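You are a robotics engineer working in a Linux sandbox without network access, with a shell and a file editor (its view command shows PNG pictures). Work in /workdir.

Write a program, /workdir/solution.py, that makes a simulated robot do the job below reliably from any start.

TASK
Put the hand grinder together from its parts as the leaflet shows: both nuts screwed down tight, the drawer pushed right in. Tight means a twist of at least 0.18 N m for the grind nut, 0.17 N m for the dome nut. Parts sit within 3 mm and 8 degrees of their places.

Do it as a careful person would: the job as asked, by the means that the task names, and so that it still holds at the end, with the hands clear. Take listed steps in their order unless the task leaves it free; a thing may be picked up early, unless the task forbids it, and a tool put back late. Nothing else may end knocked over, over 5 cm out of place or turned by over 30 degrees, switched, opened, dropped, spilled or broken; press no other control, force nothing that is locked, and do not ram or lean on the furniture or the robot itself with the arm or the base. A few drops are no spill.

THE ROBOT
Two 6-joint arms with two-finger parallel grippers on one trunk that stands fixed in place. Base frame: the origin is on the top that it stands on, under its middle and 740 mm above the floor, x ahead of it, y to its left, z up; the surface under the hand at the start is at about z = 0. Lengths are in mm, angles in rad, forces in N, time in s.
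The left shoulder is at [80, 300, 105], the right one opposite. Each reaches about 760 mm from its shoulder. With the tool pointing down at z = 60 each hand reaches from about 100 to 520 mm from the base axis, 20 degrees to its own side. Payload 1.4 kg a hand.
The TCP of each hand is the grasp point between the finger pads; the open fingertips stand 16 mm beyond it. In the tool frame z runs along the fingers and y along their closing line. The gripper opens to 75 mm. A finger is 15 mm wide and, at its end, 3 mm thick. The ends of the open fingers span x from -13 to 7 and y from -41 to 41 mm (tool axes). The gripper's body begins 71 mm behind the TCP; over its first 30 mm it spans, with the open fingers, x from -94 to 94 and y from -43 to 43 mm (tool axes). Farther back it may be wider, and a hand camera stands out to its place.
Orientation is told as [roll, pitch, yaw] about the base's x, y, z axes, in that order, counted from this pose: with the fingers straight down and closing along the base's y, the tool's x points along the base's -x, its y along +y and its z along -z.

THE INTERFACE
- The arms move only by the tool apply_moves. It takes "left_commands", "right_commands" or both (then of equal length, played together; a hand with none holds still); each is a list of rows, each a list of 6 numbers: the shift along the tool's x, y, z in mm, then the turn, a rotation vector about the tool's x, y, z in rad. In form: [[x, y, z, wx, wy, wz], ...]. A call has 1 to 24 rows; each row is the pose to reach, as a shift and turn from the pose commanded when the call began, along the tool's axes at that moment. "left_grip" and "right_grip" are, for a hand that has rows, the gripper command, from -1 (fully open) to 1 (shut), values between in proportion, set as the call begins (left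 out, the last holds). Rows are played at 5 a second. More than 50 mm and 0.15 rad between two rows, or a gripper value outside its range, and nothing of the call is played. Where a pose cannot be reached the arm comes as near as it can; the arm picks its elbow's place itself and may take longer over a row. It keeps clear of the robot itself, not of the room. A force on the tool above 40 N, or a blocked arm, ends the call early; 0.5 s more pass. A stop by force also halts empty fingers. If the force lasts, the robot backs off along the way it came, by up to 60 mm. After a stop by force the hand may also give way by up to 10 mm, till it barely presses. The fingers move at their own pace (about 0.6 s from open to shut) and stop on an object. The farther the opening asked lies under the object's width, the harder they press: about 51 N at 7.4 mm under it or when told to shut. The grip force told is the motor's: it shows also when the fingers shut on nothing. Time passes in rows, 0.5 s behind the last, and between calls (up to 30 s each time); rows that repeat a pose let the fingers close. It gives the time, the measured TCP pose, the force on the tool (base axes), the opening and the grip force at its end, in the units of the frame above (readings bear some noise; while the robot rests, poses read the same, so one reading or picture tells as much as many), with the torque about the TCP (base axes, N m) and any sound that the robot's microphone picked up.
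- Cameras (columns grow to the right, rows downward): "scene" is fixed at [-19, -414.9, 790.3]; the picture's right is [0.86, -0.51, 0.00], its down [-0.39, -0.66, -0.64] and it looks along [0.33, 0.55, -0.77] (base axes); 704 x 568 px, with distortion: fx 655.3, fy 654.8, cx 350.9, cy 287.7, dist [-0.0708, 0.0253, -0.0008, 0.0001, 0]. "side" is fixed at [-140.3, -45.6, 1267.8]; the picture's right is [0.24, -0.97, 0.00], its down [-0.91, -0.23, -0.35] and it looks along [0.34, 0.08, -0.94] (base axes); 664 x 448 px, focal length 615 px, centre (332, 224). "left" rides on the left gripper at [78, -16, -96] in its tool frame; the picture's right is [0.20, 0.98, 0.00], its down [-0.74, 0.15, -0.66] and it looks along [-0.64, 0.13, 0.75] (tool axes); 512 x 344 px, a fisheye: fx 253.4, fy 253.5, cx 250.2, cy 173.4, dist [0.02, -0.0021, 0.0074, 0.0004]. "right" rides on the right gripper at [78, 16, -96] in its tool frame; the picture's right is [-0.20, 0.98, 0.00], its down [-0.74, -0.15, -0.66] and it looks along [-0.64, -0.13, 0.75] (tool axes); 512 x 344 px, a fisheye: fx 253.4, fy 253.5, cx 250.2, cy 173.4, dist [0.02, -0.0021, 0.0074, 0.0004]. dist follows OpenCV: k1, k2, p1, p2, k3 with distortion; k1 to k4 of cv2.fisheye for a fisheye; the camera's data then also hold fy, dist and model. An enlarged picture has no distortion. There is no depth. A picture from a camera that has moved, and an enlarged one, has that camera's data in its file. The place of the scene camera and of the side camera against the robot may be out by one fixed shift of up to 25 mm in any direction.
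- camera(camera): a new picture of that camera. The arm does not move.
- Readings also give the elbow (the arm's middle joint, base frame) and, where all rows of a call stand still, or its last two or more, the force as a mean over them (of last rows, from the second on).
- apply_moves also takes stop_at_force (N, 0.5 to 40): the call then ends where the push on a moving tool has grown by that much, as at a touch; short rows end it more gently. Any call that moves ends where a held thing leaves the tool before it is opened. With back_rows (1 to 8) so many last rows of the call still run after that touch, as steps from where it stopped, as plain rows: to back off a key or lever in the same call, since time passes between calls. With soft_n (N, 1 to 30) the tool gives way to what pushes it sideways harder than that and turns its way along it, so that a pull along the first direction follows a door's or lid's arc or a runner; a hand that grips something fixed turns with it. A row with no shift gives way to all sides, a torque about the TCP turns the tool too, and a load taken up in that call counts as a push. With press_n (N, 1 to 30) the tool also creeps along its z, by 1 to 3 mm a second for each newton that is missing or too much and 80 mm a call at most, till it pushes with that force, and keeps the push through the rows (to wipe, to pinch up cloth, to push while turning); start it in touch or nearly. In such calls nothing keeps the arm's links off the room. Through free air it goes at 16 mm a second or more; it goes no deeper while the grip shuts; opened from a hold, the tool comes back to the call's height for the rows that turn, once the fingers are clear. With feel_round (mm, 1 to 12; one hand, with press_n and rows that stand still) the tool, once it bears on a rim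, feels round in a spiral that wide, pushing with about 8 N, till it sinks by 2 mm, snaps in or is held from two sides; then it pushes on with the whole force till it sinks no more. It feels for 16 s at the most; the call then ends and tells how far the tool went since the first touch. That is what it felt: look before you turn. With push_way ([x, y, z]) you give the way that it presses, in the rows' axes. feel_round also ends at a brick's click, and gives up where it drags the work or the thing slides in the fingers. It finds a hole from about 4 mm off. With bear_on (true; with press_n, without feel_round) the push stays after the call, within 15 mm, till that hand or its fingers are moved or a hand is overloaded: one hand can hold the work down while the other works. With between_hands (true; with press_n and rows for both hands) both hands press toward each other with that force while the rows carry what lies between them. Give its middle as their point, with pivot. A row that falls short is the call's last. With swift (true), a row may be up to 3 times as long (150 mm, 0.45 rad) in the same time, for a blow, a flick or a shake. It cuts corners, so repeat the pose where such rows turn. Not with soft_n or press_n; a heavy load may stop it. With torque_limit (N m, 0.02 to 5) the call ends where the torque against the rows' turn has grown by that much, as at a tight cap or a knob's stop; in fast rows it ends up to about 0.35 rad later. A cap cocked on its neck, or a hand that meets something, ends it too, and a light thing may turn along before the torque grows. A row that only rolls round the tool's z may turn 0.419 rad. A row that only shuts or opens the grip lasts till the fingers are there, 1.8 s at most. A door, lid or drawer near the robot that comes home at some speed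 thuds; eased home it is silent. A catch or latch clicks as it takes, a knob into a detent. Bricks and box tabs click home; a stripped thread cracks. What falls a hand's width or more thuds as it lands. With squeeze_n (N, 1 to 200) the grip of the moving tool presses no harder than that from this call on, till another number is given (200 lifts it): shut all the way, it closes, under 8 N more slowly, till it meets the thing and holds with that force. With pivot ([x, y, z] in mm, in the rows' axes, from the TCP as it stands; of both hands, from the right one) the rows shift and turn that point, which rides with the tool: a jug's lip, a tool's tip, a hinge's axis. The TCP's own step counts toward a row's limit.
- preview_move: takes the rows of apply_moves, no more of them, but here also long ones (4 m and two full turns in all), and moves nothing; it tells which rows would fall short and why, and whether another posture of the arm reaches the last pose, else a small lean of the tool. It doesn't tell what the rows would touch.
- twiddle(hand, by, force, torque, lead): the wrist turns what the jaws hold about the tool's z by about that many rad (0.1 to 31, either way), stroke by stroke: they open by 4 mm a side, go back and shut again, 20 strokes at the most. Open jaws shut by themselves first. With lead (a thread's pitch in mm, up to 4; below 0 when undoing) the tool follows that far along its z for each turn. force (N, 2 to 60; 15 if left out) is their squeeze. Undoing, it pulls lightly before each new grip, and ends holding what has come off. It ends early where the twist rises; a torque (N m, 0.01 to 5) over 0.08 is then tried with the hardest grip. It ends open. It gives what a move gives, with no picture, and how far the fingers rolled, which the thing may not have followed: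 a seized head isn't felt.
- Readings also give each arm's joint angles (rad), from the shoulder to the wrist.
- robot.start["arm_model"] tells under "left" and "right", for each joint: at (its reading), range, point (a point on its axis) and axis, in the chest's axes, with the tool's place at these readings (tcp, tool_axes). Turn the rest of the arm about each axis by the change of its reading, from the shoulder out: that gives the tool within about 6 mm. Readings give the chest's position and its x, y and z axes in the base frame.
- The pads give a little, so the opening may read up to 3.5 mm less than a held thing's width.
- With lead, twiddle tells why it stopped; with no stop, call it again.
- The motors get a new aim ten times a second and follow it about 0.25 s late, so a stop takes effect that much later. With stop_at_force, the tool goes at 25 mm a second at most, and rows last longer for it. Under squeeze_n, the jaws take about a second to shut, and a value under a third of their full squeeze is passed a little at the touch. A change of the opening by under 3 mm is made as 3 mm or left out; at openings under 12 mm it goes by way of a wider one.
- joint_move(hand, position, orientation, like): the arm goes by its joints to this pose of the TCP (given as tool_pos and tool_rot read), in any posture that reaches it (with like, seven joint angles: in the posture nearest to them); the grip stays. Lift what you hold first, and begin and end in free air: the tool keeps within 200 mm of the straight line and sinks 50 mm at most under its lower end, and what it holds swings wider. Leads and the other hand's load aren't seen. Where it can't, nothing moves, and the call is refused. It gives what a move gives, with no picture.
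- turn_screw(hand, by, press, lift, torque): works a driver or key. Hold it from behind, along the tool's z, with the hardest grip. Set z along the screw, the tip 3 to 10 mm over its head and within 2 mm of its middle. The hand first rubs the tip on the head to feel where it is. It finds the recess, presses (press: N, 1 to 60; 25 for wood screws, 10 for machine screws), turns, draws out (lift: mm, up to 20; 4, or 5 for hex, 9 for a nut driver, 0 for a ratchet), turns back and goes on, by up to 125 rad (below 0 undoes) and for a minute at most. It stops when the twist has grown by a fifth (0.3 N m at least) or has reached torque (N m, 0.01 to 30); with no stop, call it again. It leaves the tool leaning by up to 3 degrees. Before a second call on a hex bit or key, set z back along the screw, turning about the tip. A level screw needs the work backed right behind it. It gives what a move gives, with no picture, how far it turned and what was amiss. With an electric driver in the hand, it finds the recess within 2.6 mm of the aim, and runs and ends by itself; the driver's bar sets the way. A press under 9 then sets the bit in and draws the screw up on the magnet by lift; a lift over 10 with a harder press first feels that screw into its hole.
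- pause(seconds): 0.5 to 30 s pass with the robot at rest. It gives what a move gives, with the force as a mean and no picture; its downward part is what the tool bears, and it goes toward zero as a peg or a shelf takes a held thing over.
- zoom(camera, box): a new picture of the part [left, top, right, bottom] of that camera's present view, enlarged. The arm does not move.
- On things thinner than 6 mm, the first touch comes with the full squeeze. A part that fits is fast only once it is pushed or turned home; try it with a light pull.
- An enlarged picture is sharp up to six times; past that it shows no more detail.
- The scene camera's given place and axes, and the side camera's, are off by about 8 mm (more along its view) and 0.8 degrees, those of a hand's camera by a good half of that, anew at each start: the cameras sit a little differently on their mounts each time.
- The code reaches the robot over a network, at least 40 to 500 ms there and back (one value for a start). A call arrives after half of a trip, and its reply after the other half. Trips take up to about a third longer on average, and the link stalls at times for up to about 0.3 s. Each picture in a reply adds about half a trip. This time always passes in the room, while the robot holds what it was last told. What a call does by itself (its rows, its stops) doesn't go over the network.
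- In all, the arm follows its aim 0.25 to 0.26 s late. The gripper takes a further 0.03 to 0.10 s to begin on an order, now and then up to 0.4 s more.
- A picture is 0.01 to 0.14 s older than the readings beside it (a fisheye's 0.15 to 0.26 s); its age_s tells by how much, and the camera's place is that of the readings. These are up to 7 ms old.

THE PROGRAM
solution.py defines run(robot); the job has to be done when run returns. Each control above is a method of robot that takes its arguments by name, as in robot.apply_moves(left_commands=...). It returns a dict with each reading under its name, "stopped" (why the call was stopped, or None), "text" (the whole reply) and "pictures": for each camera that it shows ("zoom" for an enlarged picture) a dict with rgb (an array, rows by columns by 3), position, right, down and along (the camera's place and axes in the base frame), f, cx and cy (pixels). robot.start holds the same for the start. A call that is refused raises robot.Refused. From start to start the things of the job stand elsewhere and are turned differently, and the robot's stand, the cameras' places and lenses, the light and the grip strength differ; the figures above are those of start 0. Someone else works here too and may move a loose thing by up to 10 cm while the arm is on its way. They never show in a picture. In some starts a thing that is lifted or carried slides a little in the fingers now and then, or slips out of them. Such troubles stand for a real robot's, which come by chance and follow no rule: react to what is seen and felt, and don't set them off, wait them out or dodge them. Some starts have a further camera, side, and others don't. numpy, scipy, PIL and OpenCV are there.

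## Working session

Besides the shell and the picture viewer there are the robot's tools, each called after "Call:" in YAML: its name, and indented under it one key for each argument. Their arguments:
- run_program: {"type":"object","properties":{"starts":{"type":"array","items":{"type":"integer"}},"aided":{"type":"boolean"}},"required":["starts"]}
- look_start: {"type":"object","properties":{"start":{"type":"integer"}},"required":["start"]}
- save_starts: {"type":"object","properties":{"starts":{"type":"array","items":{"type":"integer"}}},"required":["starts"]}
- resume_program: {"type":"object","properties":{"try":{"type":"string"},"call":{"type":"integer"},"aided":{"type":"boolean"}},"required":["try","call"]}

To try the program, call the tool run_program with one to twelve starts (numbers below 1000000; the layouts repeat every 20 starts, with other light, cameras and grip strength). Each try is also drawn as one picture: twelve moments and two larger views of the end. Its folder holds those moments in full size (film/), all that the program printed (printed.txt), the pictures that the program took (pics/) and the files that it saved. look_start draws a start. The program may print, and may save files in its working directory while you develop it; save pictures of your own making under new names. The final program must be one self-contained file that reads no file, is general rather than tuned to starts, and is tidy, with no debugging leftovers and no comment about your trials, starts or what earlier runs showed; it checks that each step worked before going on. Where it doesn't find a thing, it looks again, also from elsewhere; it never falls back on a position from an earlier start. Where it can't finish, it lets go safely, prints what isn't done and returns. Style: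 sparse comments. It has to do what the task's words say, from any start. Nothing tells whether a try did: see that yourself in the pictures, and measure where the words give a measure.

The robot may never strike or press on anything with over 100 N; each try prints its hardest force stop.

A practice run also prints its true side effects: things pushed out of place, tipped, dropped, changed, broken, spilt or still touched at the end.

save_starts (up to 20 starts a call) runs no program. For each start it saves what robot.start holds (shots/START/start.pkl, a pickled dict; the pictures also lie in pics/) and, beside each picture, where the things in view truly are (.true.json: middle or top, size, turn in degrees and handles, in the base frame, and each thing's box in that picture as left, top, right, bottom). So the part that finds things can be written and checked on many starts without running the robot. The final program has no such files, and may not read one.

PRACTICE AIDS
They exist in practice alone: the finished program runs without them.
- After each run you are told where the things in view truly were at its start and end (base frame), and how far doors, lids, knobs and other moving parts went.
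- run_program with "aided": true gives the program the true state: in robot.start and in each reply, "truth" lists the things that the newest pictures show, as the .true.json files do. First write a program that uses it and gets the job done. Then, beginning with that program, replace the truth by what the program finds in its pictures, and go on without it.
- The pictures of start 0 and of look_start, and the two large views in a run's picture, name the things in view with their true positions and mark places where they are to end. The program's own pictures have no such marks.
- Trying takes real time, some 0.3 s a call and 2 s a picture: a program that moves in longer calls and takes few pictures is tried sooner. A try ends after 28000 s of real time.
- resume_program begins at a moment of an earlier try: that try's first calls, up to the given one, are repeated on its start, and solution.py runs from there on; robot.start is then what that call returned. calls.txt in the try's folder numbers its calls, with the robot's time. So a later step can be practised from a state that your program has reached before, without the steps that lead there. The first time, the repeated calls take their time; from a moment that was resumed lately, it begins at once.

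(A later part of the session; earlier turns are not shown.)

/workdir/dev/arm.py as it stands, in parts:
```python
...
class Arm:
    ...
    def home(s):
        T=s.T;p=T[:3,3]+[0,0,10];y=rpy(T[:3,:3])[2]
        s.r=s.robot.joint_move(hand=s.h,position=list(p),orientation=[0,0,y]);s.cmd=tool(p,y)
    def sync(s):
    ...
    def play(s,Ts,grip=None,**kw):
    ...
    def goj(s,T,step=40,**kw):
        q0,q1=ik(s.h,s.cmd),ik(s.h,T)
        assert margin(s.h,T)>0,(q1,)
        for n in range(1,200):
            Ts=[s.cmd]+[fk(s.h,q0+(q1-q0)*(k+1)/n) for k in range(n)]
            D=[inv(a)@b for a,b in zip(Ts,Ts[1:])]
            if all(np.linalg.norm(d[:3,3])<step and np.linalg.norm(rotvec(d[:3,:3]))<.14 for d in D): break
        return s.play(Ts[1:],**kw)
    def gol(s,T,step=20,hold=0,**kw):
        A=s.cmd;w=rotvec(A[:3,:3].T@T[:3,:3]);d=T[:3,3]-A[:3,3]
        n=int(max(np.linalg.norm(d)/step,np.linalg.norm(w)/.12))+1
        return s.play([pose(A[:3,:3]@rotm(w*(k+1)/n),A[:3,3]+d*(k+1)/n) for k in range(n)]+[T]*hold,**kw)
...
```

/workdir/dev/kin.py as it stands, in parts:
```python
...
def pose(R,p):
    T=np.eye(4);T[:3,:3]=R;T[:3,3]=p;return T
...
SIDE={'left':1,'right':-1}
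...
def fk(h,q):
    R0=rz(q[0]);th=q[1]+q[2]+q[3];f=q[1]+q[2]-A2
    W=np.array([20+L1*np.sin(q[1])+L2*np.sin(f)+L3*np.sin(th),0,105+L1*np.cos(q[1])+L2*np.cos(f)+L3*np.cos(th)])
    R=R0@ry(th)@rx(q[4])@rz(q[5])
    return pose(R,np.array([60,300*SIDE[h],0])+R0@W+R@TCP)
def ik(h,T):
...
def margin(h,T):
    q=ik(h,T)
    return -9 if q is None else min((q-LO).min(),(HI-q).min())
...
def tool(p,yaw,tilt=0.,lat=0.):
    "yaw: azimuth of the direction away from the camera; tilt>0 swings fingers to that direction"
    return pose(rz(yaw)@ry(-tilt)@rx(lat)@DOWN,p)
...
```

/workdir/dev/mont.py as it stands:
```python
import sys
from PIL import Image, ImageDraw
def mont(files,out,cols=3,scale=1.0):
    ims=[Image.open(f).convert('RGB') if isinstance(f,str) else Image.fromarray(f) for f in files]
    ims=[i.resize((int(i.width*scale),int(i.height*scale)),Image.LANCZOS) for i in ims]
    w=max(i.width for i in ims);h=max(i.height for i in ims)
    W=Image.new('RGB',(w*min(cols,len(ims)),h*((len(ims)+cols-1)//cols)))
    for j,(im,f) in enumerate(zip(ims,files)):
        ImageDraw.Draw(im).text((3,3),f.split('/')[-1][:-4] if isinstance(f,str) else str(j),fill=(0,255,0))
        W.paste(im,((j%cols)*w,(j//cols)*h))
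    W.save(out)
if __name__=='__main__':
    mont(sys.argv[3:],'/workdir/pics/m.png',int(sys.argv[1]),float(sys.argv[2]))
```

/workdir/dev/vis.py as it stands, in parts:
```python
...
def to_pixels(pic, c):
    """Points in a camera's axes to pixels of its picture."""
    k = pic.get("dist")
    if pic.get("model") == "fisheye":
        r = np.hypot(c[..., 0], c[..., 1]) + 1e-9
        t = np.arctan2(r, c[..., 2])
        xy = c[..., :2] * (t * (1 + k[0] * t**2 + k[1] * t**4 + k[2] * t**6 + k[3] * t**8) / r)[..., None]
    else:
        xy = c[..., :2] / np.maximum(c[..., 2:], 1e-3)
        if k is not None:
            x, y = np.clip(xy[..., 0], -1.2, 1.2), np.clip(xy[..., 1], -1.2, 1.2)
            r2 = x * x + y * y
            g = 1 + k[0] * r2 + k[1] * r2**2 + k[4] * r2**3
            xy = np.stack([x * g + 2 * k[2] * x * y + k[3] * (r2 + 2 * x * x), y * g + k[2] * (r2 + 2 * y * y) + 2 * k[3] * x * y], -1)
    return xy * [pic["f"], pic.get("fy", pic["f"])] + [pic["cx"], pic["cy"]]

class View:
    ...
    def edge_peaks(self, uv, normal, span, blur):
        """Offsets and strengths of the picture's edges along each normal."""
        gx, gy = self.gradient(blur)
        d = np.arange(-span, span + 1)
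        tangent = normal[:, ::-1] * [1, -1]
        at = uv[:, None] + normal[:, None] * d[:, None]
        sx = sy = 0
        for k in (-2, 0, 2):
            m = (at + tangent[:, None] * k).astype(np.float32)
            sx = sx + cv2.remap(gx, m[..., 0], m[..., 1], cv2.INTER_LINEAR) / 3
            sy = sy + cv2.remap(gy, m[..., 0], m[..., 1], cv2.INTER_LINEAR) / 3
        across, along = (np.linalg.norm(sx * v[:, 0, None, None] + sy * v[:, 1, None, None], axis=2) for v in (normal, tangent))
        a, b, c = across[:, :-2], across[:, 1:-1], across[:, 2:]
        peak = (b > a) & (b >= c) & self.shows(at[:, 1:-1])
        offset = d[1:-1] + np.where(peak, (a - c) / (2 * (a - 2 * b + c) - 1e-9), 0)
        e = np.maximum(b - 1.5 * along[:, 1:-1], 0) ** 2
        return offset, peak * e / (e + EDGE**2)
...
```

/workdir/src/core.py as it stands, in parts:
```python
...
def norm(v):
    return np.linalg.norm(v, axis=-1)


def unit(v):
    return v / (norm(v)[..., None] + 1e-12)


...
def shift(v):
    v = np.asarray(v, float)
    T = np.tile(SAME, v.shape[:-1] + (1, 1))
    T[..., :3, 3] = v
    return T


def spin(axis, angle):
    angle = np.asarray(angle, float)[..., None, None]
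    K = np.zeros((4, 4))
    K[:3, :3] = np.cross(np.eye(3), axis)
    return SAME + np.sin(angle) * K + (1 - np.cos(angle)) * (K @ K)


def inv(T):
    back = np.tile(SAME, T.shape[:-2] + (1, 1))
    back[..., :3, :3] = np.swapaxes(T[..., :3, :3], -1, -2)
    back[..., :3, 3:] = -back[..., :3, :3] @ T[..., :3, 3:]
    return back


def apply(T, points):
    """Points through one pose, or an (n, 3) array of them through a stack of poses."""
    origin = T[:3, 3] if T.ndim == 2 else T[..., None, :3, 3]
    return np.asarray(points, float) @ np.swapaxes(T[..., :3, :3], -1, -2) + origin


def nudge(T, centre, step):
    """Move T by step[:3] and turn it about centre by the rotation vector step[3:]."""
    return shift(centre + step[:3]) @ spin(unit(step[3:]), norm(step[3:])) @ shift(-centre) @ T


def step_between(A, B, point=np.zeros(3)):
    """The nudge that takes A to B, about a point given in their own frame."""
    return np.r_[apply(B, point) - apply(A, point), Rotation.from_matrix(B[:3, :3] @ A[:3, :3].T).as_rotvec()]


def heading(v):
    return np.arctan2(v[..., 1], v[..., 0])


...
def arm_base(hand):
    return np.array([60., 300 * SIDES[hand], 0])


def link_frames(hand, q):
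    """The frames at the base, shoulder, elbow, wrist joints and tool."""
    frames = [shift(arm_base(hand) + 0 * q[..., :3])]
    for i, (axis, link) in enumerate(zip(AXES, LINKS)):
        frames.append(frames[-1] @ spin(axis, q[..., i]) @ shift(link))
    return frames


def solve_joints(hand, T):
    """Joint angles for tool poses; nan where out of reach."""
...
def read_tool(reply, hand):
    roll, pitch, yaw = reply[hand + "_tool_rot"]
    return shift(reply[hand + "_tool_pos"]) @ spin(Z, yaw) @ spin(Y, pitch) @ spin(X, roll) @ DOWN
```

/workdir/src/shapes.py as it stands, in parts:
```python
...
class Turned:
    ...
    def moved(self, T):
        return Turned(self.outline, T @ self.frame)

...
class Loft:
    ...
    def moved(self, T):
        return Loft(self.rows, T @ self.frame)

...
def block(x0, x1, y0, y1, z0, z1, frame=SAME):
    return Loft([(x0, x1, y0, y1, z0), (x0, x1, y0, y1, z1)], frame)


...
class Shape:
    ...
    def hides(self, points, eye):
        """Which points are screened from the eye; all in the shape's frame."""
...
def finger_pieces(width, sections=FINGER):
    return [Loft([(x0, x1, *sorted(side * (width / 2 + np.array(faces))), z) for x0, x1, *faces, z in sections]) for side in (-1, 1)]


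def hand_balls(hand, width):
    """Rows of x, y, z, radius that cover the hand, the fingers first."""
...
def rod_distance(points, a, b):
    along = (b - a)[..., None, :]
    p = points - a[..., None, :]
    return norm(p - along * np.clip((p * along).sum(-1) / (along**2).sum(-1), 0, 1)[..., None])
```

```bash
cd /workdir/dev; cat > k1.py <<'E'
import sys;sys.path.insert(0,'../src')
from shapes import *
np.set_printoptions(precision=2,suppress=True,linewidth=160)
rng=np.random.default_rng(0)
M=np.eye(4);M[:3,:3]=np.array([[.2,.98,0],[-.74,.15,-.66],[-.64,.13,.75]]).T;M[:3,3]=[78,-16,-96]
G=np.array([(x,y,10) for x in range(140,520,40) for y in range(-250,420,40)],float)
q=rng.uniform([-1.2,-1,.6,.5,-1.3,-1.95],[.8,.7,2.2,1.45,1.3,1.95],(300000,6));F=link_frames('left',q);B=hand_balls('left',75)
ok=(F[-1][:,2,3]>250)&(F[-1][:,0,3]<380)&(F[-1][:,1,3]>180);q=q[ok];F=[f[ok] for f in F];P=apply(F[-1],B[:,:3])
own=np.minimum(rod_distance(P[:,:-2],F[1][:,:3,3],F[2][:,:3,3]),rod_distance(P[:,:-2],F[0][:,:3,3],F[1][:,:3,3]))-45-B[:-2,3]
ok=((P[...,1]-B[:,3]).min(1)>150)&(own.min(1)>15);q=q[ok];C=F[-1][ok]@M
u,v=np.meshgrid(np.arange(-256,256,4.),np.arange(-172,172,4.));t=np.hypot(u,v)/253+1e-9;rays=np.dstack([u/253*np.sin(t)/t,v/253*np.sin(t)/t,np.cos(t)]).reshape(-1,3)
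c=apply(inv(C),G);t=np.arctan2(norm(c[...,:2]),c[...,2]);uv=unit(c[...,:2])*t[...,None]*253
for w in (75,0):
  mask=Shape(finger_pieces(w)+[block(-94,15,-60,60,-101,-71)]).hides(apply(M,rays*400),M[:3,3]).reshape(u.shape);mask=cv2.dilate(mask.astype(np.uint8),np.ones((5,5)))
  vis=(np.abs(uv[...,0])<245)&(np.abs(uv[...,1])<165)&(mask[np.clip((uv[...,1]+172)//4,0,85).astype(int),np.clip((uv[...,0]+256)//4,0,127).astype(int)]==0)
  score=(vis*(1+.3*(G[:,1]>0))).mean(1)-np.abs(C[:,2,3]-480)/2000
  for i in np.argsort(-score)[:5]: print(w,q[i],vis[i].mean().round(2),C[i,:3,3],C[i,:3,2],link_frames('left',q[i])[-1][:3,3])
E
python3 k1.py
```

```text
75 [-1.09 -0.86  1.34  1.36  0.24 -1.24] 0.89 [-67.21 253.8  469.79] [ 0.8  -0.57 -0.15] [ 31.7  180.39 450.15]
75 [-0.36 -0.92  1.16  1.41  0.53 -1.37] 0.86 [-101.71  210.14  501.74] [ 0.98 -0.17 -0.07] [ 20.3  185.97 492.5 ]
75 [-1.17 -0.84  1.23  1.37 -0.15 -1.44] 0.86 [-34.68 239.37 499.08] [ 0.94 -0.28 -0.16] [ 82.38 201.67 478.29]
75 [ 0.51 -0.75  1.85  1.37  0.82 -1.89] 0.86 [207.79 236.7  462.56] [ 0.36  0.02 -0.93] [254.4  236.71 346.87]
75 [-0.68 -0.95  1.43  1.25  0.11 -1.59] 0.85 [-22.33 201.   500.64] [ 0.95 -0.06 -0.28] [ 97.05 190.23 466.19]
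0 [-0.7  -0.88  1.28  1.33  0.16 -1.6 ] 0.98 [-39.24 211.79 522.05] [ 0.94 -0.13 -0.28] [ 78.83 192.05 487.03]
0 [-0.79 -0.93  1.4   1.23  0.04 -1.66] 0.98 [-22.13 208.16 516.27] [ 0.94 -0.11 -0.29] [ 96.07 191.02 480.34]
0 [-1.06 -0.97  1.14  1.43 -0.09 -1.68] 0.98 [-66.95 296.66 529.57] [ 0.93 -0.25 -0.22] [ 49.6  261.85 502.01]
0 [-0.68 -0.95  1.43  1.25  0.11 -1.59] 0.95 [-22.33 201.   500.64] [ 0.95 -0.06 -0.28] [ 97.05 190.23 466.19]
0 [-0.82 -0.98  1.45  1.31  0.29 -1.38] 0.94 [-66.98 234.27 468.35] [ 0.9  -0.36 -0.2 ] [ 45.3  186.2  443.06]
```

```bash
cd /workdir/src; cat > vision.py <<'E'
from shapes import *

# ---------------------------------------------------------------- matching shapes to pictures

FAINT = .03


def camera_pose(picture):
    u, _, vt = np.linalg.svd(np.array([picture["right"], picture["down"], picture["along"]], float).T)
    T = shift(picture["position"])
    T[:3, :3] = u @ vt
    return T


def to_pixels(picture, c):
    """Points in a camera's axes to pixels of its picture."""
    k = picture.get("dist")
    if picture.get("model") == "fisheye":
        t = np.arctan2(norm(c[..., :2]), c[..., 2])
        xy = unit(c[..., :2]) * (t * (1 + k[0] * t**2 + k[1] * t**4 + k[2] * t**6 + k[3] * t**8))[..., None]
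    else:
        xy = c[..., :2] / np.maximum(c[..., 2:], 1e-3)
        if k is not None:
            x, y = np.clip(xy[..., 0], -1.2, 1.2), np.clip(xy[..., 1], -1.2, 1.2)
            r2 = x * x + y * y
            g = 1 + k[0] * r2 + k[1] * r2**2 + k[4] * r2**3
            xy = np.stack([x * g + 2 * k[2] * x * y + k[3] * (r2 + 2 * x * x), y * g + k[2] * (r2 + 2 * y * y) + 2 * k[3] * x * y], -1)
    return xy * [picture["f"], picture.get("fy", picture["f"])] + [picture["cx"], picture["cy"]]


def resample(picture, rays):
    """The picture's colours along a grid of rays, and where it has them."""
    uv = (to_pixels(picture, rays) - .5).astype(np.float32)
    rgb, (i, j) = picture["rgb"], np.array(rays.shape[:2]) // 2
    valid = (uv > 2).all(-1) & (uv < np.array(rgb.shape[1::-1]) - 3).all(-1) & (rays[..., 2] > 0)
    coarse = np.median(norm(np.diff(uv, axis=1))[valid[:, 1:]]) if valid[:, 1:].any() else 1
    if coarse > 1.2:
        rgb = cv2.GaussianBlur(rgb, (0, 0), .45 * coarse)
    return cv2.remap(rgb, uv[..., 0], uv[..., 1], cv2.INTER_CUBIC, borderMode=cv2.BORDER_REPLICATE), valid


class View:
    """A pinhole cut-out of a picture that shows `reach` mm round a target."""

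    def __init__(self, picture, camera, target, reach, size, screened=None):
        self.eye, self.size, self.screened = camera[:3, 3], size, screened
        z = unit(target - self.eye)
        x = unit(np.cross(z, camera[:3, 1]))
        self.pose = shift(self.eye)
        self.pose[:3, :3] = np.c_[x, np.cross(z, x), z]
        self.back, self.mid = inv(self.pose), (size - 1) / 2
        self.f = size / 2 * max(norm(target - self.eye) / reach, .8)
        self.scale = self.f / norm(target - self.eye)
        g = (np.arange(size) - self.mid) / self.f
        rays = np.dstack([*np.meshgrid(g, g), np.ones((size, size))]) @ self.pose[:3, :3].T @ camera[:3, :3]
        self.rgb, self.valid = resample(picture, rays)
        self.tone = np.log(self.rgb.astype(np.float32) + 20)
        self.tone += (self.tone - self.tone.mean(2, keepdims=True)) * 1.5
        self.slopes, self.edge_maps = {}, []

    def project(self, points):
        c = apply(self.back, points)
        return c[..., :2] / np.maximum(c[..., 2:], 1) * self.f + self.mid

    def gradient(self, blur):
        if blur not in self.slopes:
            smooth = cv2.GaussianBlur(self.tone, (0, 0), blur)
            self.slopes[blur] = [cv2.Sobel(smooth, -1, *d, scale=blur / 8) for d in ((1, 0), (0, 1))]
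        return self.slopes[blur]

    def shows(self, uv):
        i = np.round(uv).astype(int)
        inside = ((i >= 0) & (i < self.size)).all(-1)
        i = np.clip(i, 0, self.size - 1)
        return inside & self.valid[i[..., 1], i[..., 0]]

    def samples(self, shape, T, most=600, others=True):
        """Points on the shape's visible edges, with their pixels, normals and weights."""
        eye = apply(inv(T), self.eye)
        front = ((eye - shape.start)[:, None] * shape.faces).sum(2) > 0
        rim = front[:, 0] != front[:, 1]
        i = np.flatnonzero(rim | (shape.sharp & front[:, 0]))
        a, b = (self.project(apply(T, p)) for p in (shape.start[i], shape.start[i] + shape.span[i]))
        length = norm(b - a) * (self.shows(a) | self.shows(b))
        total = np.r_[0, np.cumsum(length)]
        spacing = max(3, total[-1] / most)
        along = np.arange(spacing / 2, total[-1], spacing)
        k = np.searchsorted(total, along) - 1
        points = shape.start[i[k]] + shape.span[i[k]] * ((along - total[k]) / length[k])[:, None]
        normal = unit((b - a)[k])[:, ::-1] * [1, -1]
        placed = apply(T, points)
        uv = self.project(placed)
        keep = np.flatnonzero(self.shows(uv) & ~shape.hides(points, eye))
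        if others and self.screened:
            aside = normal[keep] @ self.pose[:3, :2].T * norm(placed[keep] - self.eye)[:, None] * 2.5 / self.f
            keep = keep[~self.screened(np.vstack([placed[keep] + aside, placed[keep] - aside]), self.eye).reshape(2, -1).any(0)]
        return points[keep], uv[keep], normal[keep], np.where(rim[i[k[keep]]], 1, .5) * spacing / 3

    def edge_peaks(self, uv, normal, span, blur):
        """Offsets and strengths of the picture's edges along each normal."""
        d = np.arange(-span, span + 1)
        tangent = normal[:, ::-1] * [1, -1]
        at = uv[:, None] + normal[:, None] * d[:, None]
        rows = [(at + tangent[:, None] * k).astype(np.float32) for k in (-2, 0, 2)]
        gx, gy = (np.mean([cv2.remap(g, m[..., 0], m[..., 1], cv2.INTER_LINEAR) for m in rows], 0) for g in self.gradient(blur))
        across, along = (norm(gx * v[:, 0, None, None] + gy * v[:, 1, None, None]) for v in (normal, tangent))
        a, b, c = across[:, :-2], across[:, 1:-1], across[:, 2:]
        peak = (b > a) & (b >= c) & self.shows(at[:, 1:-1])
        offset = d[1:-1] + np.where(peak, (a - c) / (2 * (a - 2 * b + c) - 1e-9), 0)
        e = np.maximum(b - 1.5 * along[:, 1:-1], 0) ** 2
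        return offset, peak * e / (e + FAINT**2)

    def match(self, shape, T, span):
        """Shift a shape across the view, by span mm at most, to where most of its edges are."""
        if not self.edge_maps:
            gx, gy = self.gradient(1.3)
            for a in np.arange(8) * np.pi / 8:
                c, s = np.float32(np.cos(a)), np.float32(np.sin(a))
                e = np.maximum(norm(gx * c + gy * s) - 1.2 * norm(gy * c - gx * s), 0) ** 2
                e = (e / (e + FAINT**2) * self.valid).astype(np.float32)
                self.edge_maps.append(np.pad(e - .6 * cv2.blur(e, (15, 15)), self.size))
        span = min(int(span * self.scale) + 1, self.size // 2)
        _, uv, normal, weight = self.samples(shape, T, 250)
        bins = np.round(heading(normal) * 8 / np.pi).astype(int) % 8
        score = np.zeros((2 * span + 1,) * 2, np.float32)
        for b, (u, v), w in zip(bins, np.round(uv).astype(int) + self.size - span, weight):
            cv2.scaleAdd(self.edge_maps[b][v:v + 2 * span + 1, u:u + 2 * span + 1], float(w), score, score)
        _, best, _, at = cv2.minMaxLoc(score)
        turn = np.cross(Z, np.r_[(np.array(at) - span) / self.f, 0]) * (best > 0)
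        return best / (weight.sum() + 10), nudge(T, self.eye, np.r_[0, 0, 0, self.pose[:3, :3] @ turn])

    def fit(self, shape, T, prior, doubt, spreads=(4, 2, 1.2)):
        """Slide a shape from T onto the edges, held to the prior pose with covariance doubt.

        Gives the share of its edges that were found, the pose, and the information on that pose."""
        stiffness = np.linalg.inv(doubt)
        for spread in spreads:
            points, uv, normal, weight = self.samples(shape, T)
            if weight.sum() < 8:
                return 0., T, np.zeros((6, 6))
            offset, strength = self.edge_peaks(uv, normal, int(2.5 * spread) + 2, 1.6 if spread > 3 else 1.1)
            for sigma in np.geomspace(spread, max(spread / 2, .7), 6):
                centre, p = apply(T, shape.middle), apply(T, points)
                c = apply(self.back, p)
                gap = offset - ((self.project(p) - uv) * normal).sum(1)[:, None]
                share = strength * np.exp(-gap**2 / (2 * sigma**2))
                move = np.c_[normal, -(normal * c[:, :2]).sum(1) / c[:, 2]] * (self.f / c[:, 2:]) @ self.pose[:3, :3].T
                J = np.c_[move, np.cross(p - centre, move)]
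                w = .3 * weight / (share.sum(1) + .15) / sigma**2
                information = J.T @ (J * (w * share.sum(1))[:, None])
                pull = J.T @ (w * (share * gap).sum(1)) - stiffness @ step_between(prior, T, shape.middle)
                T = nudge(T, centre, 1.2 * np.linalg.solve(information + stiffness, pull))
        return weight @ (strength * np.exp(-gap**2 / 2)).max(1) / (weight.sum() + 5), T, information
E
cd ../dev; cat > d1.py <<'E'
# calibration data: random postures, one fisheye picture each
import sys;sys.path.insert(0,'/workdir/src')
import shapes as S, numpy as np, pickle
from arm import *
def run(robot):
    th={o['name']:o for o in robot.start['truth']};B=np.array(th['hand grinder body']['centre']);rng=np.random.default_rng(1);log=[]
    A={h:Arm(robot,h) for h in SIDE};mir={'left':np.ones(6),'right':np.array([-1,1,1,1,-1,-1])}
    LOOK=[np.array(q) for q in([.45,-.6,1.7,1.35,.85,-1.8],[-.6,-.45,1.4,1.4,-.55,1.8],[-.5,-.5,1.6,1.4,0,0])]
    def snap(a,tag):
        a.play([a.cmd]);log.append((a.h,tag,a.cmd,a.r,robot.camera(camera=a.h)['pictures'][a.h]))
    def ok(h,q):
        F=S.link_frames(h,q);b=S.hand_balls(h,75);P=S.apply(F[-1],b[:,:3]);r=b[:,3]
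        own=np.minimum(S.rod_distance(P[:,:-2],F[1][:,:3,3],F[2][:,:3,3]),S.rod_distance(P[:,:-2],F[0][:,:3,3],F[1][:,:3,3]))-45-r[:-2]
        d=S.norm(P[...,:2]-B[:2])-r
        return (own.min(1)>10)&((P[...,2]-r).min(1)>85)&(((d>110)|(P[...,2]-r>200)).all(1))&((P[...,0]+r).max(1)<510)&((S.norm(P[...,:2])-r).min(1)>80)&(((P[...,1]<340)|(P[...,2]-r>150)).all(1))&((P[...,1]*SIDE[h]).min(1)>-130)
    for h,a in A.items():
        a.home();a.gol(tool(a.cmd[:3,3]+[-40,0,90],0,.5))
        for q in LOOK[::-1]: a.goj(fk(h,q*mir[h]));snap(a,'look')
    for h,a in A.items():
        n=0
        while n<32:
            T=tool([rng.uniform(170,460),rng.uniform(-100,330)*SIDE[h],rng.choice([rng.uniform(95,130),rng.uniform(200,260)])],0,0)
            T=tool(T[:3,3],np.arctan2(T[1,3]-300*SIDE[h],T[0,3]-60)+rng.uniform(-1.3,1.3),rng.uniform(-.1,.8),rng.normal()*.1)
            if margin(h,T)<.08: continue
            c=S.apply(S.inv(T),B*[1,1,.5])-[78,0,-96]
            if S.unit(c)@[-.64,0,.75]<.8: continue
            q0,q1=ik(h,a.cmd),ik(h,T)
            if not ok(h,np.linspace(q0,q1,40)).all():
                v=LOOK[2]*mir[h]
                if not(ok(h,np.linspace(q0,v,40)).all() and ok(h,np.linspace(v,q1,40)).all()): continue
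                a.goj(fk(h,v))
            a.goj(T);snap(a,'far');n+=1
            if n%8==0:
                for d in ([4,0,0],[0,4,0],[0,0,6],[-4,-4,0],[0,0,-6]):
                    T=a.cmd.copy();T[:3,3]+=d;a.gol(T);snap(a,'near')
        v=LOOK[2]*mir[h];U=a.cmd.copy();U[2,3]+=30
        if not ok(h,np.linspace(ik(h,a.cmd),v,40)).all(): print('risky');a.gol(U)
        a.goj(fk(h,v));a.goj(fk(h,LOOK[0]*mir[h]));snap(a,'look')
    pickle.dump((th,log),open('cal.pkl','wb'))
E
cat > ../solution.py <<'E'
import sys; sys.path.insert(0,'/workdir/dev')
from d1 import run
E
```

```text
(no output)
```

Call:
run_program:
  starts: [5,7]
  aided: true

```text
start 5: the program ran to its end; ended at 352 s after 355 calls; force stops 0; side effects: none; picture: runs/030_start5/film.png
truly, at the start (base frame, mm): hand grinder body middle [384.0, 21.0, 93.0], turned -85.0 degrees; cone burr middle [331.0, 252.0, 21.0], turned -78.0 degrees; ring burr middle [249.0, 7.0, 20.0], turned 43.0 degrees; copper hopper middle [424.0, 227.0, 36.0], turned -85.0 degrees; lock ring middle [311.0, 120.0, 15.0], turned 36.0 degrees; hand grinder crank middle [313.0, -190.0, 28.0], turned 81.0 degrees; hand grinder drawer middle [431.0, -141.0, 31.0], turned -85.0 degrees; grind nut middle [255.0, -92.0, 15.0], turned -85.0 degrees; dome nut middle [228.0, -182.0, 20.0], turned 118.0 degrees; green staff t-shirt middle [349.0, 478.0, 40.0], its own corners (two of the hem, then the upper outer ends) [[426.0, 378.0, 2.0], [228.0, 478.0, 2.0], [236.0, 462.0, 19.0], [401.0, 486.0, 1.0]], the middle of its top edge [270.0, 524.0, 11.0], 14% lying open; grinder parts board middle [346.0, 17.0, 5.0], turned -85.0 degrees; grinder leaflet middle [623.0, 18.0, 133.0], turned -83.0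 degrees
truly, at the end (base frame, mm): hand grinder body middle [384.0, 21.0, 93.0], turned -85.0 degrees; cone burr middle [331.0, 252.0, 21.0], turned -78.0 degrees; ring burr middle [249.0, 7.0, 20.0], turned 43.0 degrees; copper hopper middle [424.0, 227.0, 36.0], turned -85.0 degrees; lock ring middle [311.0, 120.0, 15.0], turned 36.0 degrees; hand grinder crank middle [313.0, -190.0, 28.0], turned 81.0 degrees; hand grinder drawer middle [431.0, -141.0, 31.0], turned -85.0 degrees; grind nut middle [255.0, -92.0, 15.0], turned -85.0 degrees; dome nut middle [228.0, -182.0, 20.0], turned 118.0 degrees; green staff t-shirt middle [349.0, 478.0, 40.0], its own corners (two of the hem, then the upper outer ends) [[426.0, 378.0, 2.0], [228.0, 478.0, 2.0], [236.0, 462.0, 19.0], [401.0, 486.0, 1.0]], the middle of its top edge [270.0, 524.0, 11.0], 14% lying open

start 7: the program ran to its end; ended at 445 s after 351 calls; force stops 0; side effects: none; picture: runs/030_start7/film.png
truly, at the start (base frame, mm): hand grinder body middle [434.0, 13.0, 93.0], turned -108.0 degrees; cone burr middle [222.0, -36.0, 21.0], turned 148.0 degrees; ring burr middle [244.0, 275.0, 20.0], turned 109.0 degrees; copper hopper middle [388.0, 239.0, 36.0], turned 36.0 degrees; lock ring middle [234.0, 116.0, 15.0], turned -109.0 degrees; hand grinder crank middle [250.0, 32.0, 28.0], turned -31.0 degrees; hand grinder drawer middle [406.0, -119.0, 31.0], turned -96.0 degrees; grind nut middle [283.0, -53.0, 15.0], turned 54.0 degrees; dome nut middle [200.0, -144.0, 20.0], turned 128.0 degrees; green staff t-shirt middle [472.0, 498.0, 40.0], its own corners (two of the hem, then the upper outer ends) [[525.0, 384.0, 2.0], [354.0, 526.0, 2.0], [358.0, 508.0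, 19.0], [524.0, 494.0, 1.0]], the middle of its top edge [405.0, 560.0, 11.0], 14% lying open; grinder parts board middle [353.0, 52.0, 5.0], turned -96.0 degrees; grinder leaflet middle [632.0, 21.0, 133.0], turned -97.0 degrees
truly, at the end (base frame, mm): hand grinder body middle [434.0, 13.0, 93.0], turned -108.0 degrees; cone burr middle [222.0, -36.0, 21.0], turned 148.0 degrees; ring burr middle [244.0, 275.0, 20.0], turned 109.0 degrees; copper hopper middle [388.0, 239.0, 36.0], turned 36.0 degrees; lock ring middle [234.0, 116.0, 15.0], turned -109.0 degrees; hand grinder crank middle [250.0, 32.0, 28.0], turned -31.0 degrees; hand grinder drawer middle [406.0, -119.0, 31.0], turned -96.0 degrees; grind nut middle [283.0, -53.0, 15.0], turned 54.0 degrees; dome nut middle [200.0, -144.0, 20.0], turned 128.0 degrees; grinder parts board middle [353.0, 52.0, 5.0], turned -96.0 degrees
```

```bash
ls /workdir/runs | tail -2; ls /workdir/runs/*_start7/pics | grep png | head -8
```

```text
030_start5
030_start7
000_left.png
000_right.png
000_scene.png
000_side.png
006_left.png
010_left.png
015_left.png
021_right.png
```

```bash
cd /workdir; python3 dev/mont.py 3 1 $(ls runs/030_start7/pics/*.png | sed -n 5,10p)
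```

```text
(no output)
```

View /workdir/pics/m.png

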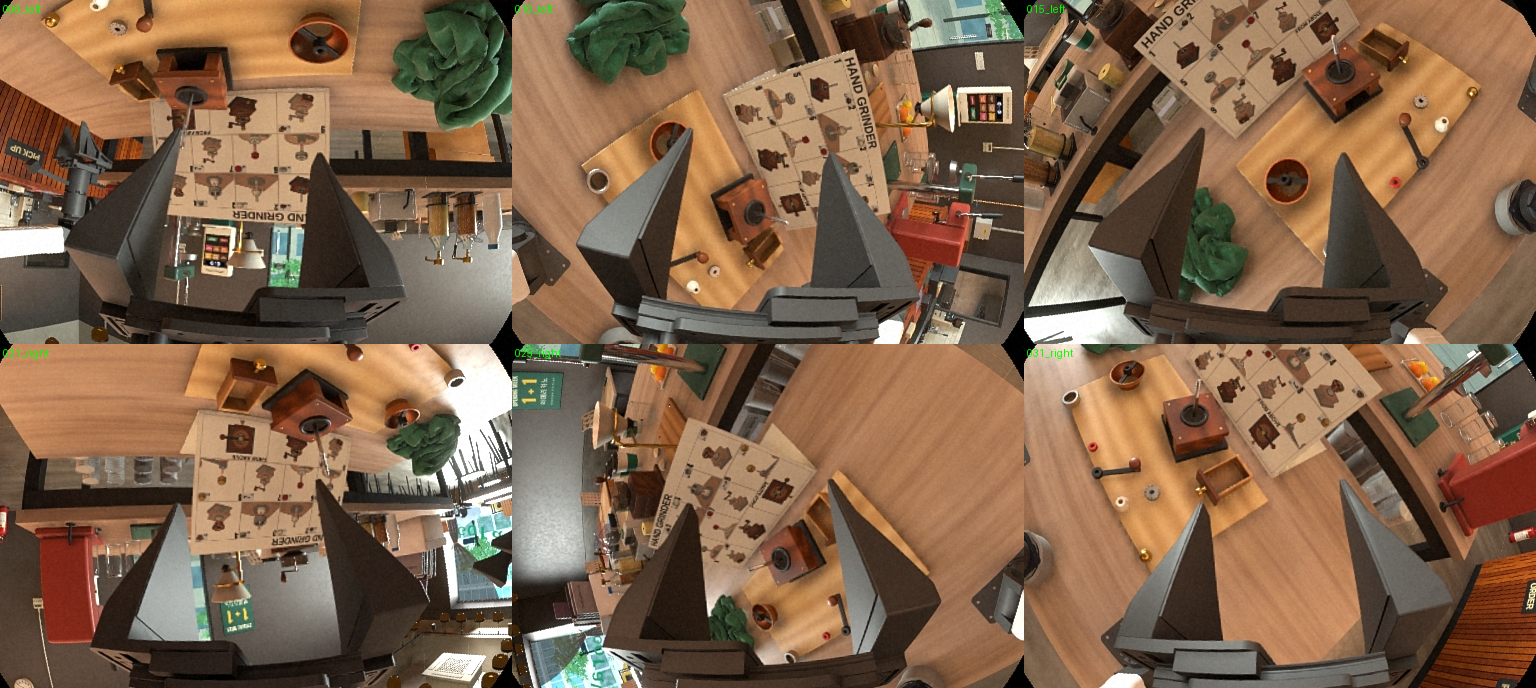

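```bash
cd /workdir/dev; cat > c1.py <<'E'
# per-picture camera pose from the whole scene
import sys;sys.path.insert(0,'../src')
from vision import *
import pickle,time
from mont import mont
np.set_printoptions(precision=2,suppress=True,linewidth=180)
TN={'body':'hand grinder body','cone burr':'cone burr','ring burr':'ring burr','hopper':'copper hopper','lock ring':'lock ring','crank':'hand grinder crank','drawer':'hand grinder drawer','grind nut':'grind nut','dome nut':'dome nut','board':'grinder parts board','leaflet':'grinder leaflet'}
SH={k:Shape(v) for k,v in PIECES.items()}
def true_pose(n,o):
    R=spin(Z,np.radians(o['yaw']));m=SH[n].middle.copy()
    if n=='body': m=np.array([0,3.3,83])
    return shift(np.array(o['centre'])-apply(R,m))@R
def draw(view,items,k=1.):
    im=cv2.resize(view.rgb,None,fx=k,fy=k,interpolation=cv2.INTER_CUBIC)
    for shape,T in items:
        for u,v in view.samples(shape,T)[1]: cv2.circle(im,(int(((u+.5)*k-.5)*16),int(((v+.5)*k-.5)*16)),9,(0,255,255),-1,cv2.LINE_AA,4)
    return im
if __name__=='__main__':
  s=sys.argv[1];th,log=pickle.load(open(f'../runs/030_start{s}/cal.pkl','rb'))
  W={n:true_pose(n,th[t]) for n,t in TN.items() if n!='leaflet'}
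  scene=Shape([p.moved(W[n]) for n in W for p in PIECES[n]]);hand=Shape(finger_pieces(75)+[block(-94,15,-60,60,-101,-71)])
  out=[];ims=[];last={}
  for i,(h,tag,cmd,r,P) in enumerate(log):
    t0=time.time();C=camera_pose(P);T=read_tool(r,h);q=solve_joints(h,T)
    scr=lambda p,e:hand.hides(apply(inv(T),p),apply(inv(T),e))
    tgt=apply(C,[0,-40,300]);v=View(P,C,tgt,330,160,scr);best=(0,)
    for a in(-.08,-.04,0,.04,.08):
      for d in(-12,0,12):
        best=max(best,v.match(scene,nudge(SAME,C[:3,3],np.r_[C[:3,2]*d,C[:3,2]*a]),60),key=lambda b:b[0])
    D=np.diag([30**2]*3+[.1**2]*3);_,S,_=v.fit(scene,best[1],best[1],D,(4,2))
    v=View(P,C,tgt,330,480,scr);sc,S,L=v.fit(scene,S,S,D,(6,3,1.5,1.2))
    out.append(dict(h=h,tag=tag,q=q,cmd=cmd,T=T,C=C,true=inv(S)@C,score=sc));ims.append(draw(v,[(scene,S)]))
    if i<12: print(i,h,tag,round(best[0],2),round(sc,2),step_between(C,inv(S)@C)*[1,1,1,57,57,57],round(time.time()-t0,1))
  print(np.array([o['score'] for o in out]))
  pickle.dump(out,open(f'cam{s}.pkl','wb'));mont(ims[4:12],'../pics/m.png',4,.9)
E
python3 c1.py 5 > c1_5.txt & python3 c1.py 7; wait; cat c1_5.txt | tail -6
```

```text
0 left look 0.47 0.66 [-0.45  6.49 -5.4   2.87  0.52 -0.97] 0.4
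1 left look 0.47 0.63 [ 0.36 -4.74  0.17  3.56  1.04 -0.37] 0.4
2 left look 0.48 0.63 [ -0.95  -6.84 -10.15   0.93   0.63  -0.06] 0.5
3 right look 0.43 0.58 [-5.7   4.13 -2.64  0.4  -0.7  -1.01] 0.4
4 right look 0.4 0.54 [-9.21 -3.96  7.49  0.51 -0.71 -0.73] 0.4
5 right look 0.45 0.61 [-5.29  0.05  5.08 -0.07 -0.56 -0.79] 0.5
6 left far 0.47 0.64 [ 6.09 10.84 -6.51  3.82 -0.1  -1.28] 0.5
7 left far 0.48 0.63 [ 5.92  0.54  3.92  1.39  2.23 -1.97] 0.4
8 left far 0.43 0.65 [ 3.11  5.08 -2.23  1.9   0.56 -1.07] 0.4
9 left far 0.5 0.62 [ 8.04  4.45  1.29  2.77  0.25 -1.7 ] 0.5
10 left far 0.48 0.66 [ 5.95  2.78  0.02  1.76  1.33 -1.89] 0.5
11 left far 0.43 0.65 [ 3.6   4.97 -1.38  2.52 -0.03 -1.2 ] 0.5
[0.66 0.63 0.63 0.58 0.54 0.61 0.64 0.63 0.65 0.62 0.66 0.65 0.67 0.66 0.68 0.68 0.66 0.67 0.66 0.7  0.63 0.65 0.66 0.63 0.67 0.66 0.63 0.66 0.65 0.65 0.64 0.65 0.62 0.66 0.7
 0.66 0.66 0.62 0.64 0.62 0.64 0.65 0.62 0.63 0.63 0.63 0.63 0.65 0.64 0.66 0.62 0.62 0.61 0.62 0.62 0.63 0.63 0.63 0.64 0.63 0.63 0.63 0.69 0.61 0.66 0.6  0.72 0.69 0.69 0.71
 0.72 0.67 0.64 0.62 0.67 0.66 0.65 0.67 0.6  0.63 0.66 0.62 0.64 0.64 0.66 0.71 0.63 0.6  0.72 0.62 0.61 0.63 0.66 0.67 0.68 0.7  0.69 0.67 0.64 0.63 0.64 0.64 0.62 0.65 0.67
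 0.61 0.61 0.61 0.63 0.62 0.61 0.62]
10 left far 0.4 0.64 [-9.89 -8.07 -5.8  -3.06 -2.54  1.28] 0.3
11 left far 0.43 0.6 [-6.01 -1.38 -7.77 -1.33 -3.64  1.48] 0.3
[0.61 0.57 0.64 0.55 0.53 0.56 0.64 0.38 0.62 0.59 0.64 0.6  0.61 0.67 0.68 0.68 0.68 0.67 0.66 0.64 0.65 0.66 0.62 0.64 0.64 0.64 0.61 0.6  0.62 0.59 0.58 0.63 0.65 0.61 0.63
 0.64 0.63 0.61 0.64 0.63 0.62 0.62 0.63 0.62 0.63 0.64 0.63 0.65 0.61 0.64 0.66 0.63 0.61 0.61 0.62 0.61 0.61 0.62 0.65 0.54 0.52 0.56 0.56 0.56 0.57 0.57 0.61 0.58 0.59 0.58
 0.58 0.59 0.56 0.56 0.6  0.58 0.58 0.58 0.59 0.56 0.58 0.57 0.55 0.56 0.57 0.57 0.63 0.58 0.6  0.57 0.55 0.56 0.55 0.55 0.56 0.55 0.56 0.54 0.58 0.6  0.54 0.57 0.56 0.57 0.61
 0.56 0.56 0.56 0.55 0.57 0.58 0.58]
```

```bash
cd /workdir/dev; cat > c2.py <<'E'
import sys;sys.path.insert(0,'../src')
from vision import *
import pickle
from scipy.optimize import least_squares
np.set_printoptions(precision=2,suppress=True,linewidth=200)
def torques(h,q):
    F=link_frames(h,q);cs=[(2,1.0,F[2][...,:3,3]),(3,.8,F[3][...,:3,3]),(6,1.,apply(F[6],np.array([[-40,0,-130.]]))[...,0,:])]
    return np.stack([sum(m*np.cross(c-F[i][...,:3,3],-Z) for k,m,c in cs if k>i).__mul__(F[i][...,:3,:3]@AXES[i]).sum(-1) for i in range(6)],-1)/100
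def tw(v): return nudge(SAME,np.zeros(3),v)
for s in '57':
  for h in SIDES:
    D=[o for o in pickle.load(open(f'cam{s}.pkl','rb')) if o['h']==h and o['score']>.5];q=np.array([o['q'] for o in D]);tq=torques(h,q)
    lag=np.array([solve_joints(h,o['cmd'])-o['q'] for o in D])
    M=inv(D[0]['T'])@D[0]['C'];TT=np.array([o['true']@inv(M) for o in D]);near=np.array([o['tag']=='near' for o in D]);far=np.array([o['tag']!='look' for o in D])
    G=dict(off=(6,.05),mount=(6,None),base=(3,15),brot=(2,.01),sag=(6,.01),sgn=(6,.01),gain=(6,.02),lag=(6,.3),sin=(6,.02),cos=(6,.02),sin2=(6,.01),cos2=(6,.01))
    def model(p):
        g=lambda k:p.get(k,np.zeros(G[k][0]))
        dq=g('off')+g('sag')*tq+g('sgn')*np.tanh(tq*10)+g('gain')*(q-q.mean(0))+g('lag')*lag+g('sin')*np.sin(q)+g('cos')*np.cos(q)+g('sin2')*np.sin(2*q)+g('cos2')*np.cos(2*q)
        return shift(g('base')+arm_base(h))@tw(np.r_[0,0,0,g('brot'),0])@shift(-arm_base(h))@link_frames(h,q+dq)[-1]@tw(g('mount'))
    for keys in('off mount','off mount base','off mount base brot','off mount sag','off mount base sag','off mount base sag lag','off mount base sag sgn','off mount base sag gain','off mount base sag sin cos','off mount base sag sin cos sin2 cos2'):
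        keys=keys.split();sd=np.concatenate([[4,4,4,.01,.01,.01] if k=='mount' else [G[k][1]]*G[k][0] for k in keys])
        def un(x):
            p={};i=0
            for k in keys: p[k]=(x*sd)[i:i+G[k][0]];i+=G[k][0]
            return p
        def res(x):
            W=model(un(x));return np.c_[TT[:,:3,3]-W[:,:3,3],Rotation.from_matrix(TT[:,:3,:3]@W[:,:3,:3].transpose(0,2,1)).as_rotvec()*200]
        r=least_squares(lambda x:np.r_[res(x).ravel(),x*.7],np.zeros(len(sd)));e=res(r.x)
        print(s,h,' '.join(keys).ljust(38),e.std(0)*[1,1,1,.286,.286,.286],'near',np.diff(e,axis=0)[near[1:]].std(0)[:3])
        if len(keys)==5 and keys[-1] in sys.argv[1:] or keys[-1]=='sag' and len(keys)==4:
            print('     ',{k:(v*(1 if k in('base','lag') else np.array([1,1,1,57,57,57]) if k=='mount' else 57)).round(2).tolist() for k,v in un(r.x).items()})
E
python3 c2.py
```

```text
5 left off mount                              [2.84 3.93 3.5  0.43 0.47 0.37] near [0.67 0.46 0.52]
5 left off mount base                         [1.24 1.08 1.33 0.44 0.3  0.28] near [0.73 0.51 0.51]
5 left off mount base brot                    [1.15 1.08 1.19 0.39 0.26 0.24] near [0.75 0.51 0.51]
5 left off mount sag                          [2.29 4.04 1.79 0.49 0.49 0.4 ] near [0.66 0.46 0.51]
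5 left off mount base sag                     [1.22 1.01 1.41 0.37 0.21 0.29] near [0.74 0.5  0.51]
      {'off': [0.65, -0.1, -2.63, -2.6, 1.46, -0.74], 'mount': [-0.18, 1.82, 3.61, 0.18, 0.18, -0.06], 'base': [-17.33, 0.41, -6.46], 'sag': [0.0, -0.01, 0.31, -1.01, -0.77, 0.05]}
5 left off mount base sag lag                 [1.2  0.92 1.41 0.34 0.21 0.28] near [0.79 0.4  0.5 ]
5 left off mount base sag sgn                 [1.24 1.02 1.42 0.36 0.2  0.29] near [0.74 0.5  0.51]
5 left off mount base sag gain                [1.12 1.03 1.37 0.37 0.19 0.28] near [0.73 0.51 0.52]
5 left off mount base sag sin cos             [1.19 1.01 1.36 0.37 0.19 0.23] near [0.73 0.51 0.52]
5 left off mount base sag sin cos sin2 cos2   [1.22 0.99 1.31 0.35 0.2  0.21] near [0.73 0.51 0.52]
5 right off mount                              [1.73 2.17 2.09 0.36 0.35 0.35] near [0.93 0.74 0.33]
5 right off mount base                         [1.32 1.17 2.02 0.37 0.31 0.32] near [0.93 0.78 0.32]
5 right off mount base brot                    [0.88 1.13 1.24 0.16 0.25 0.24] near [0.93 0.77 0.33]
5 right off mount sag                          [1.58 2.22 1.73 0.35 0.38 0.33] near [0.93 0.74 0.32]
5 right off mount base sag                     [1.17 1.22 1.59 0.38 0.34 0.32] near [0.93 0.78 0.31]
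      {'off': [-0.38, 0.78, -4.19, 0.1, -1.3, -0.97], 'mount': [-4.55, 1.85, -1.7, 0.09, 0.57, -0.07], 'base': [-7.38, -1.85, -3.45], 'sag': [-0.0, -0.01, 0.61, -0.32, -0.1, -0.4]}
5 right off mount base sag lag                 [1.16 1.21 1.48 0.38 0.34 0.32] near [0.96 0.8  0.63]
5 right off mount base sag sgn                 [1.08 1.19 1.61 0.36 0.32 0.31] near [0.93 0.78 0.31]
5 right off mount base sag gain                [1.14 1.24 1.54 0.38 0.32 0.32] near [0.93 0.78 0.32]
5 right off mount base sag sin cos             [1.2  1.22 1.38 0.36 0.29 0.3 ] near [0.93 0.78 0.31]
5 right off mount base sag sin cos sin2 cos2   [1.16 1.21 1.37 0.34 0.31 0.28] near [0.93 0.78 0.3 ]
7 left off mount                              [1.93 2.09 2.08 0.4  0.23 0.29] near [0.34 0.75 0.47]
7 left off mount base                         [1.22 1.35 1.04 0.38 0.26 0.28] near [0.33 0.71 0.47]
7 left off mount base brot                    [1.11 1.35 0.71 0.29 0.19 0.26] near [0.33 0.71 0.47]
7 left off mount sag                          [1.59 2.12 1.67 0.42 0.29 0.28] near [0.34 0.74 0.47]
7 left off mount base sag                     [1.07 1.39 1.03 0.37 0.19 0.29] near [0.33 0.7  0.47]
      {'off': [0.15, -0.2, -2.42, 3.06, -1.18, 2.1], 'mount': [-0.04, 1.07, -1.84, 0.21, -0.03, 0.07], 'base': [7.42, -4.19, -8.15], 'sag': [0.0, 0.0, 0.4, -0.35, -0.78, -0.17]}
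7 left off mount base sag lag                 [1.04 1.43 1.04 0.36 0.21 0.24] near [0.34 0.64 0.49]
7 left off mount base sag sgn                 [1.05 1.39 0.98 0.37 0.18 0.28] near [0.33 0.7  0.47]
7 left off mount base sag gain                [1.05 1.39 1.01 0.36 0.18 0.29] near [0.34 0.71 0.47]
7 left off mount base sag sin cos             [1.06 1.4  1.01 0.37 0.18 0.27] near [0.34 0.71 0.47]
7 left off mount base sag sin cos sin2 cos2   [1.01 1.38 1.02 0.36 0.18 0.28] near [0.34 0.71 0.48]
7 right off mount                              [1.64 1.38 2.17 0.25 0.29 0.22] near [0.57 0.73 0.36]
7 right off mount base                         [1.19 0.96 1.35 0.26 0.22 0.19] near [0.57 0.75 0.35]
7 right off mount base brot                    [0.93 0.81 1.18 0.16 0.19 0.16] near [0.57 0.74 0.35]
7 right off mount sag                          [1.33 1.44 1.37 0.32 0.34 0.2 ] near [0.57 0.73 0.35]
7 right off mount base sag                     [1.05 0.86 1.06 0.26 0.24 0.2 ] near [0.58 0.74 0.35]
      {'off': [-0.08, 0.19, -2.95, 0.0, 0.43, 0.67], 'mount': [2.33, 1.4, 1.7, 0.21, -0.12, 0.0], 'base': [-6.16, 0.25, -2.32], 'sag': [0.0, 0.03, 0.45, -0.32, -0.92, -0.24]}
7 right off mount base sag lag                 [1.04 0.85 1.04 0.26 0.24 0.19] near [0.57 0.7  0.36]
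7 right off mount base sag sgn                 [1.04 0.85 1.08 0.24 0.23 0.2 ] near [0.58 0.74 0.35]
7 right off mount base sag gain                [1.02 0.84 1.04 0.26 0.24 0.2 ] near [0.58 0.74 0.35]
7 right off mount base sag sin cos             [0.95 0.74 1.03 0.27 0.23 0.19] near [0.58 0.74 0.35]
7 right off mount base sag sin cos sin2 cos2   [0.94 0.72 1.   0.25 0.23 0.19] near [0.58 0.74 0.35]
```

```bash
cd /workdir/dev; sed -i "s/^    for keys in(.*/    tq=tq-tq.mean(0)\n    for keys in('off mount base brot','off mount base brot sag','off mount base brot sag lag','off mount base brot sag sin cos'):/; s/if len(keys)==5 and keys\[-1\] in sys.argv\[1:\] or keys\[-1\]=='sag' and len(keys)==4:/if keys[-1]=='sag':/" c2.py; python3 c2.py
```

```text
5 left off mount base brot                    [1.15 1.08 1.19 0.39 0.26 0.24] near [0.75 0.51 0.51]
5 left off mount base brot sag                [1.13 0.99 1.24 0.31 0.19 0.23] near [0.75 0.5  0.51]
      {'off': [0.66, 0.21, -0.89, -3.02, 1.67, -0.94], 'mount': [-0.12, 1.77, 4.94, 0.33, 0.21, -0.07], 'base': [-14.5, 1.4, -5.22], 'brot': [0.06, -0.83], 'sag': [0.0, 0.04, 0.32, -0.63, 0.85, 0.11]}
5 left off mount base brot sag lag            [1.11 0.88 1.22 0.3  0.19 0.22] near [0.79 0.38 0.53]
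5 left off mount base brot sag sin cos        [1.06 0.97 1.17 0.32 0.17 0.19] near [0.75 0.5  0.51]
5 right off mount base brot                    [0.88 1.13 1.24 0.16 0.25 0.24] near [0.93 0.77 0.33]
5 right off mount base brot sag                [0.89 1.09 0.98 0.16 0.27 0.22] near [0.93 0.77 0.32]
      {'off': [-0.38, 1.14, -0.7, -0.24, -1.65, -0.56], 'mount': [-4.39, 1.46, 0.03, -0.26, 0.51, -0.05], 'base': [-2.83, -3.38, -1.22], 'brot': [-0.17, -1.29], 'sag': [-0.0, 0.02, 0.34, 0.06, 1.35, -0.15]}
5 right off mount base brot sag lag            [0.87 1.1  0.95 0.15 0.27 0.22] near [0.95 0.78 0.37]
5 right off mount base brot sag sin cos        [0.9  1.03 0.91 0.17 0.24 0.21] near [0.93 0.77 0.32]
7 left off mount base brot                    [1.11 1.35 0.71 0.29 0.19 0.26] near [0.33 0.71 0.47]
7 left off mount base brot sag                [0.97 1.36 0.74 0.27 0.15 0.25] near [0.33 0.71 0.47]
      {'off': [0.2, 0.41, -0.26, 2.94, -1.0, 2.02], 'mount': [0.4, 1.09, 0.14, 0.4, 0.08, 0.06], 'base': [10.61, -4.24, -6.89], 'brot': [-0.1, -1.09], 'sag': [0.0, 0.04, 0.35, 0.07, 1.06, -0.09]}
7 left off mount base brot sag lag            [0.92 1.39 0.73 0.26 0.15 0.22] near [0.33 0.66 0.47]
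7 left off mount base brot sag sin cos        [0.98 1.32 0.67 0.27 0.12 0.24] near [0.33 0.7  0.47]
7 right off mount base brot                    [0.93 0.81 1.18 0.16 0.19 0.16] near [0.57 0.74 0.35]
7 right off mount base brot sag                [0.84 0.7  0.92 0.16 0.22 0.16] near [0.58 0.74 0.35]
      {'off': [-0.12, 0.58, -0.7, -0.07, 0.17, 0.8], 'mount': [2.3, 1.42, 2.73, -0.0, -0.14, 0.01], 'base': [-3.68, -0.55, -1.64], 'brot': [-0.1, -0.72], 'sag': [-0.0, 0.03, 0.42, -0.01, 0.42, -0.13]}
7 right off mount base brot sag lag            [0.81 0.71 0.9  0.16 0.22 0.15] near [0.56 0.69 0.35]
7 right off mount base brot sag sin cos        [0.8  0.66 0.88 0.17 0.21 0.16] near [0.58 0.74 0.35]
```

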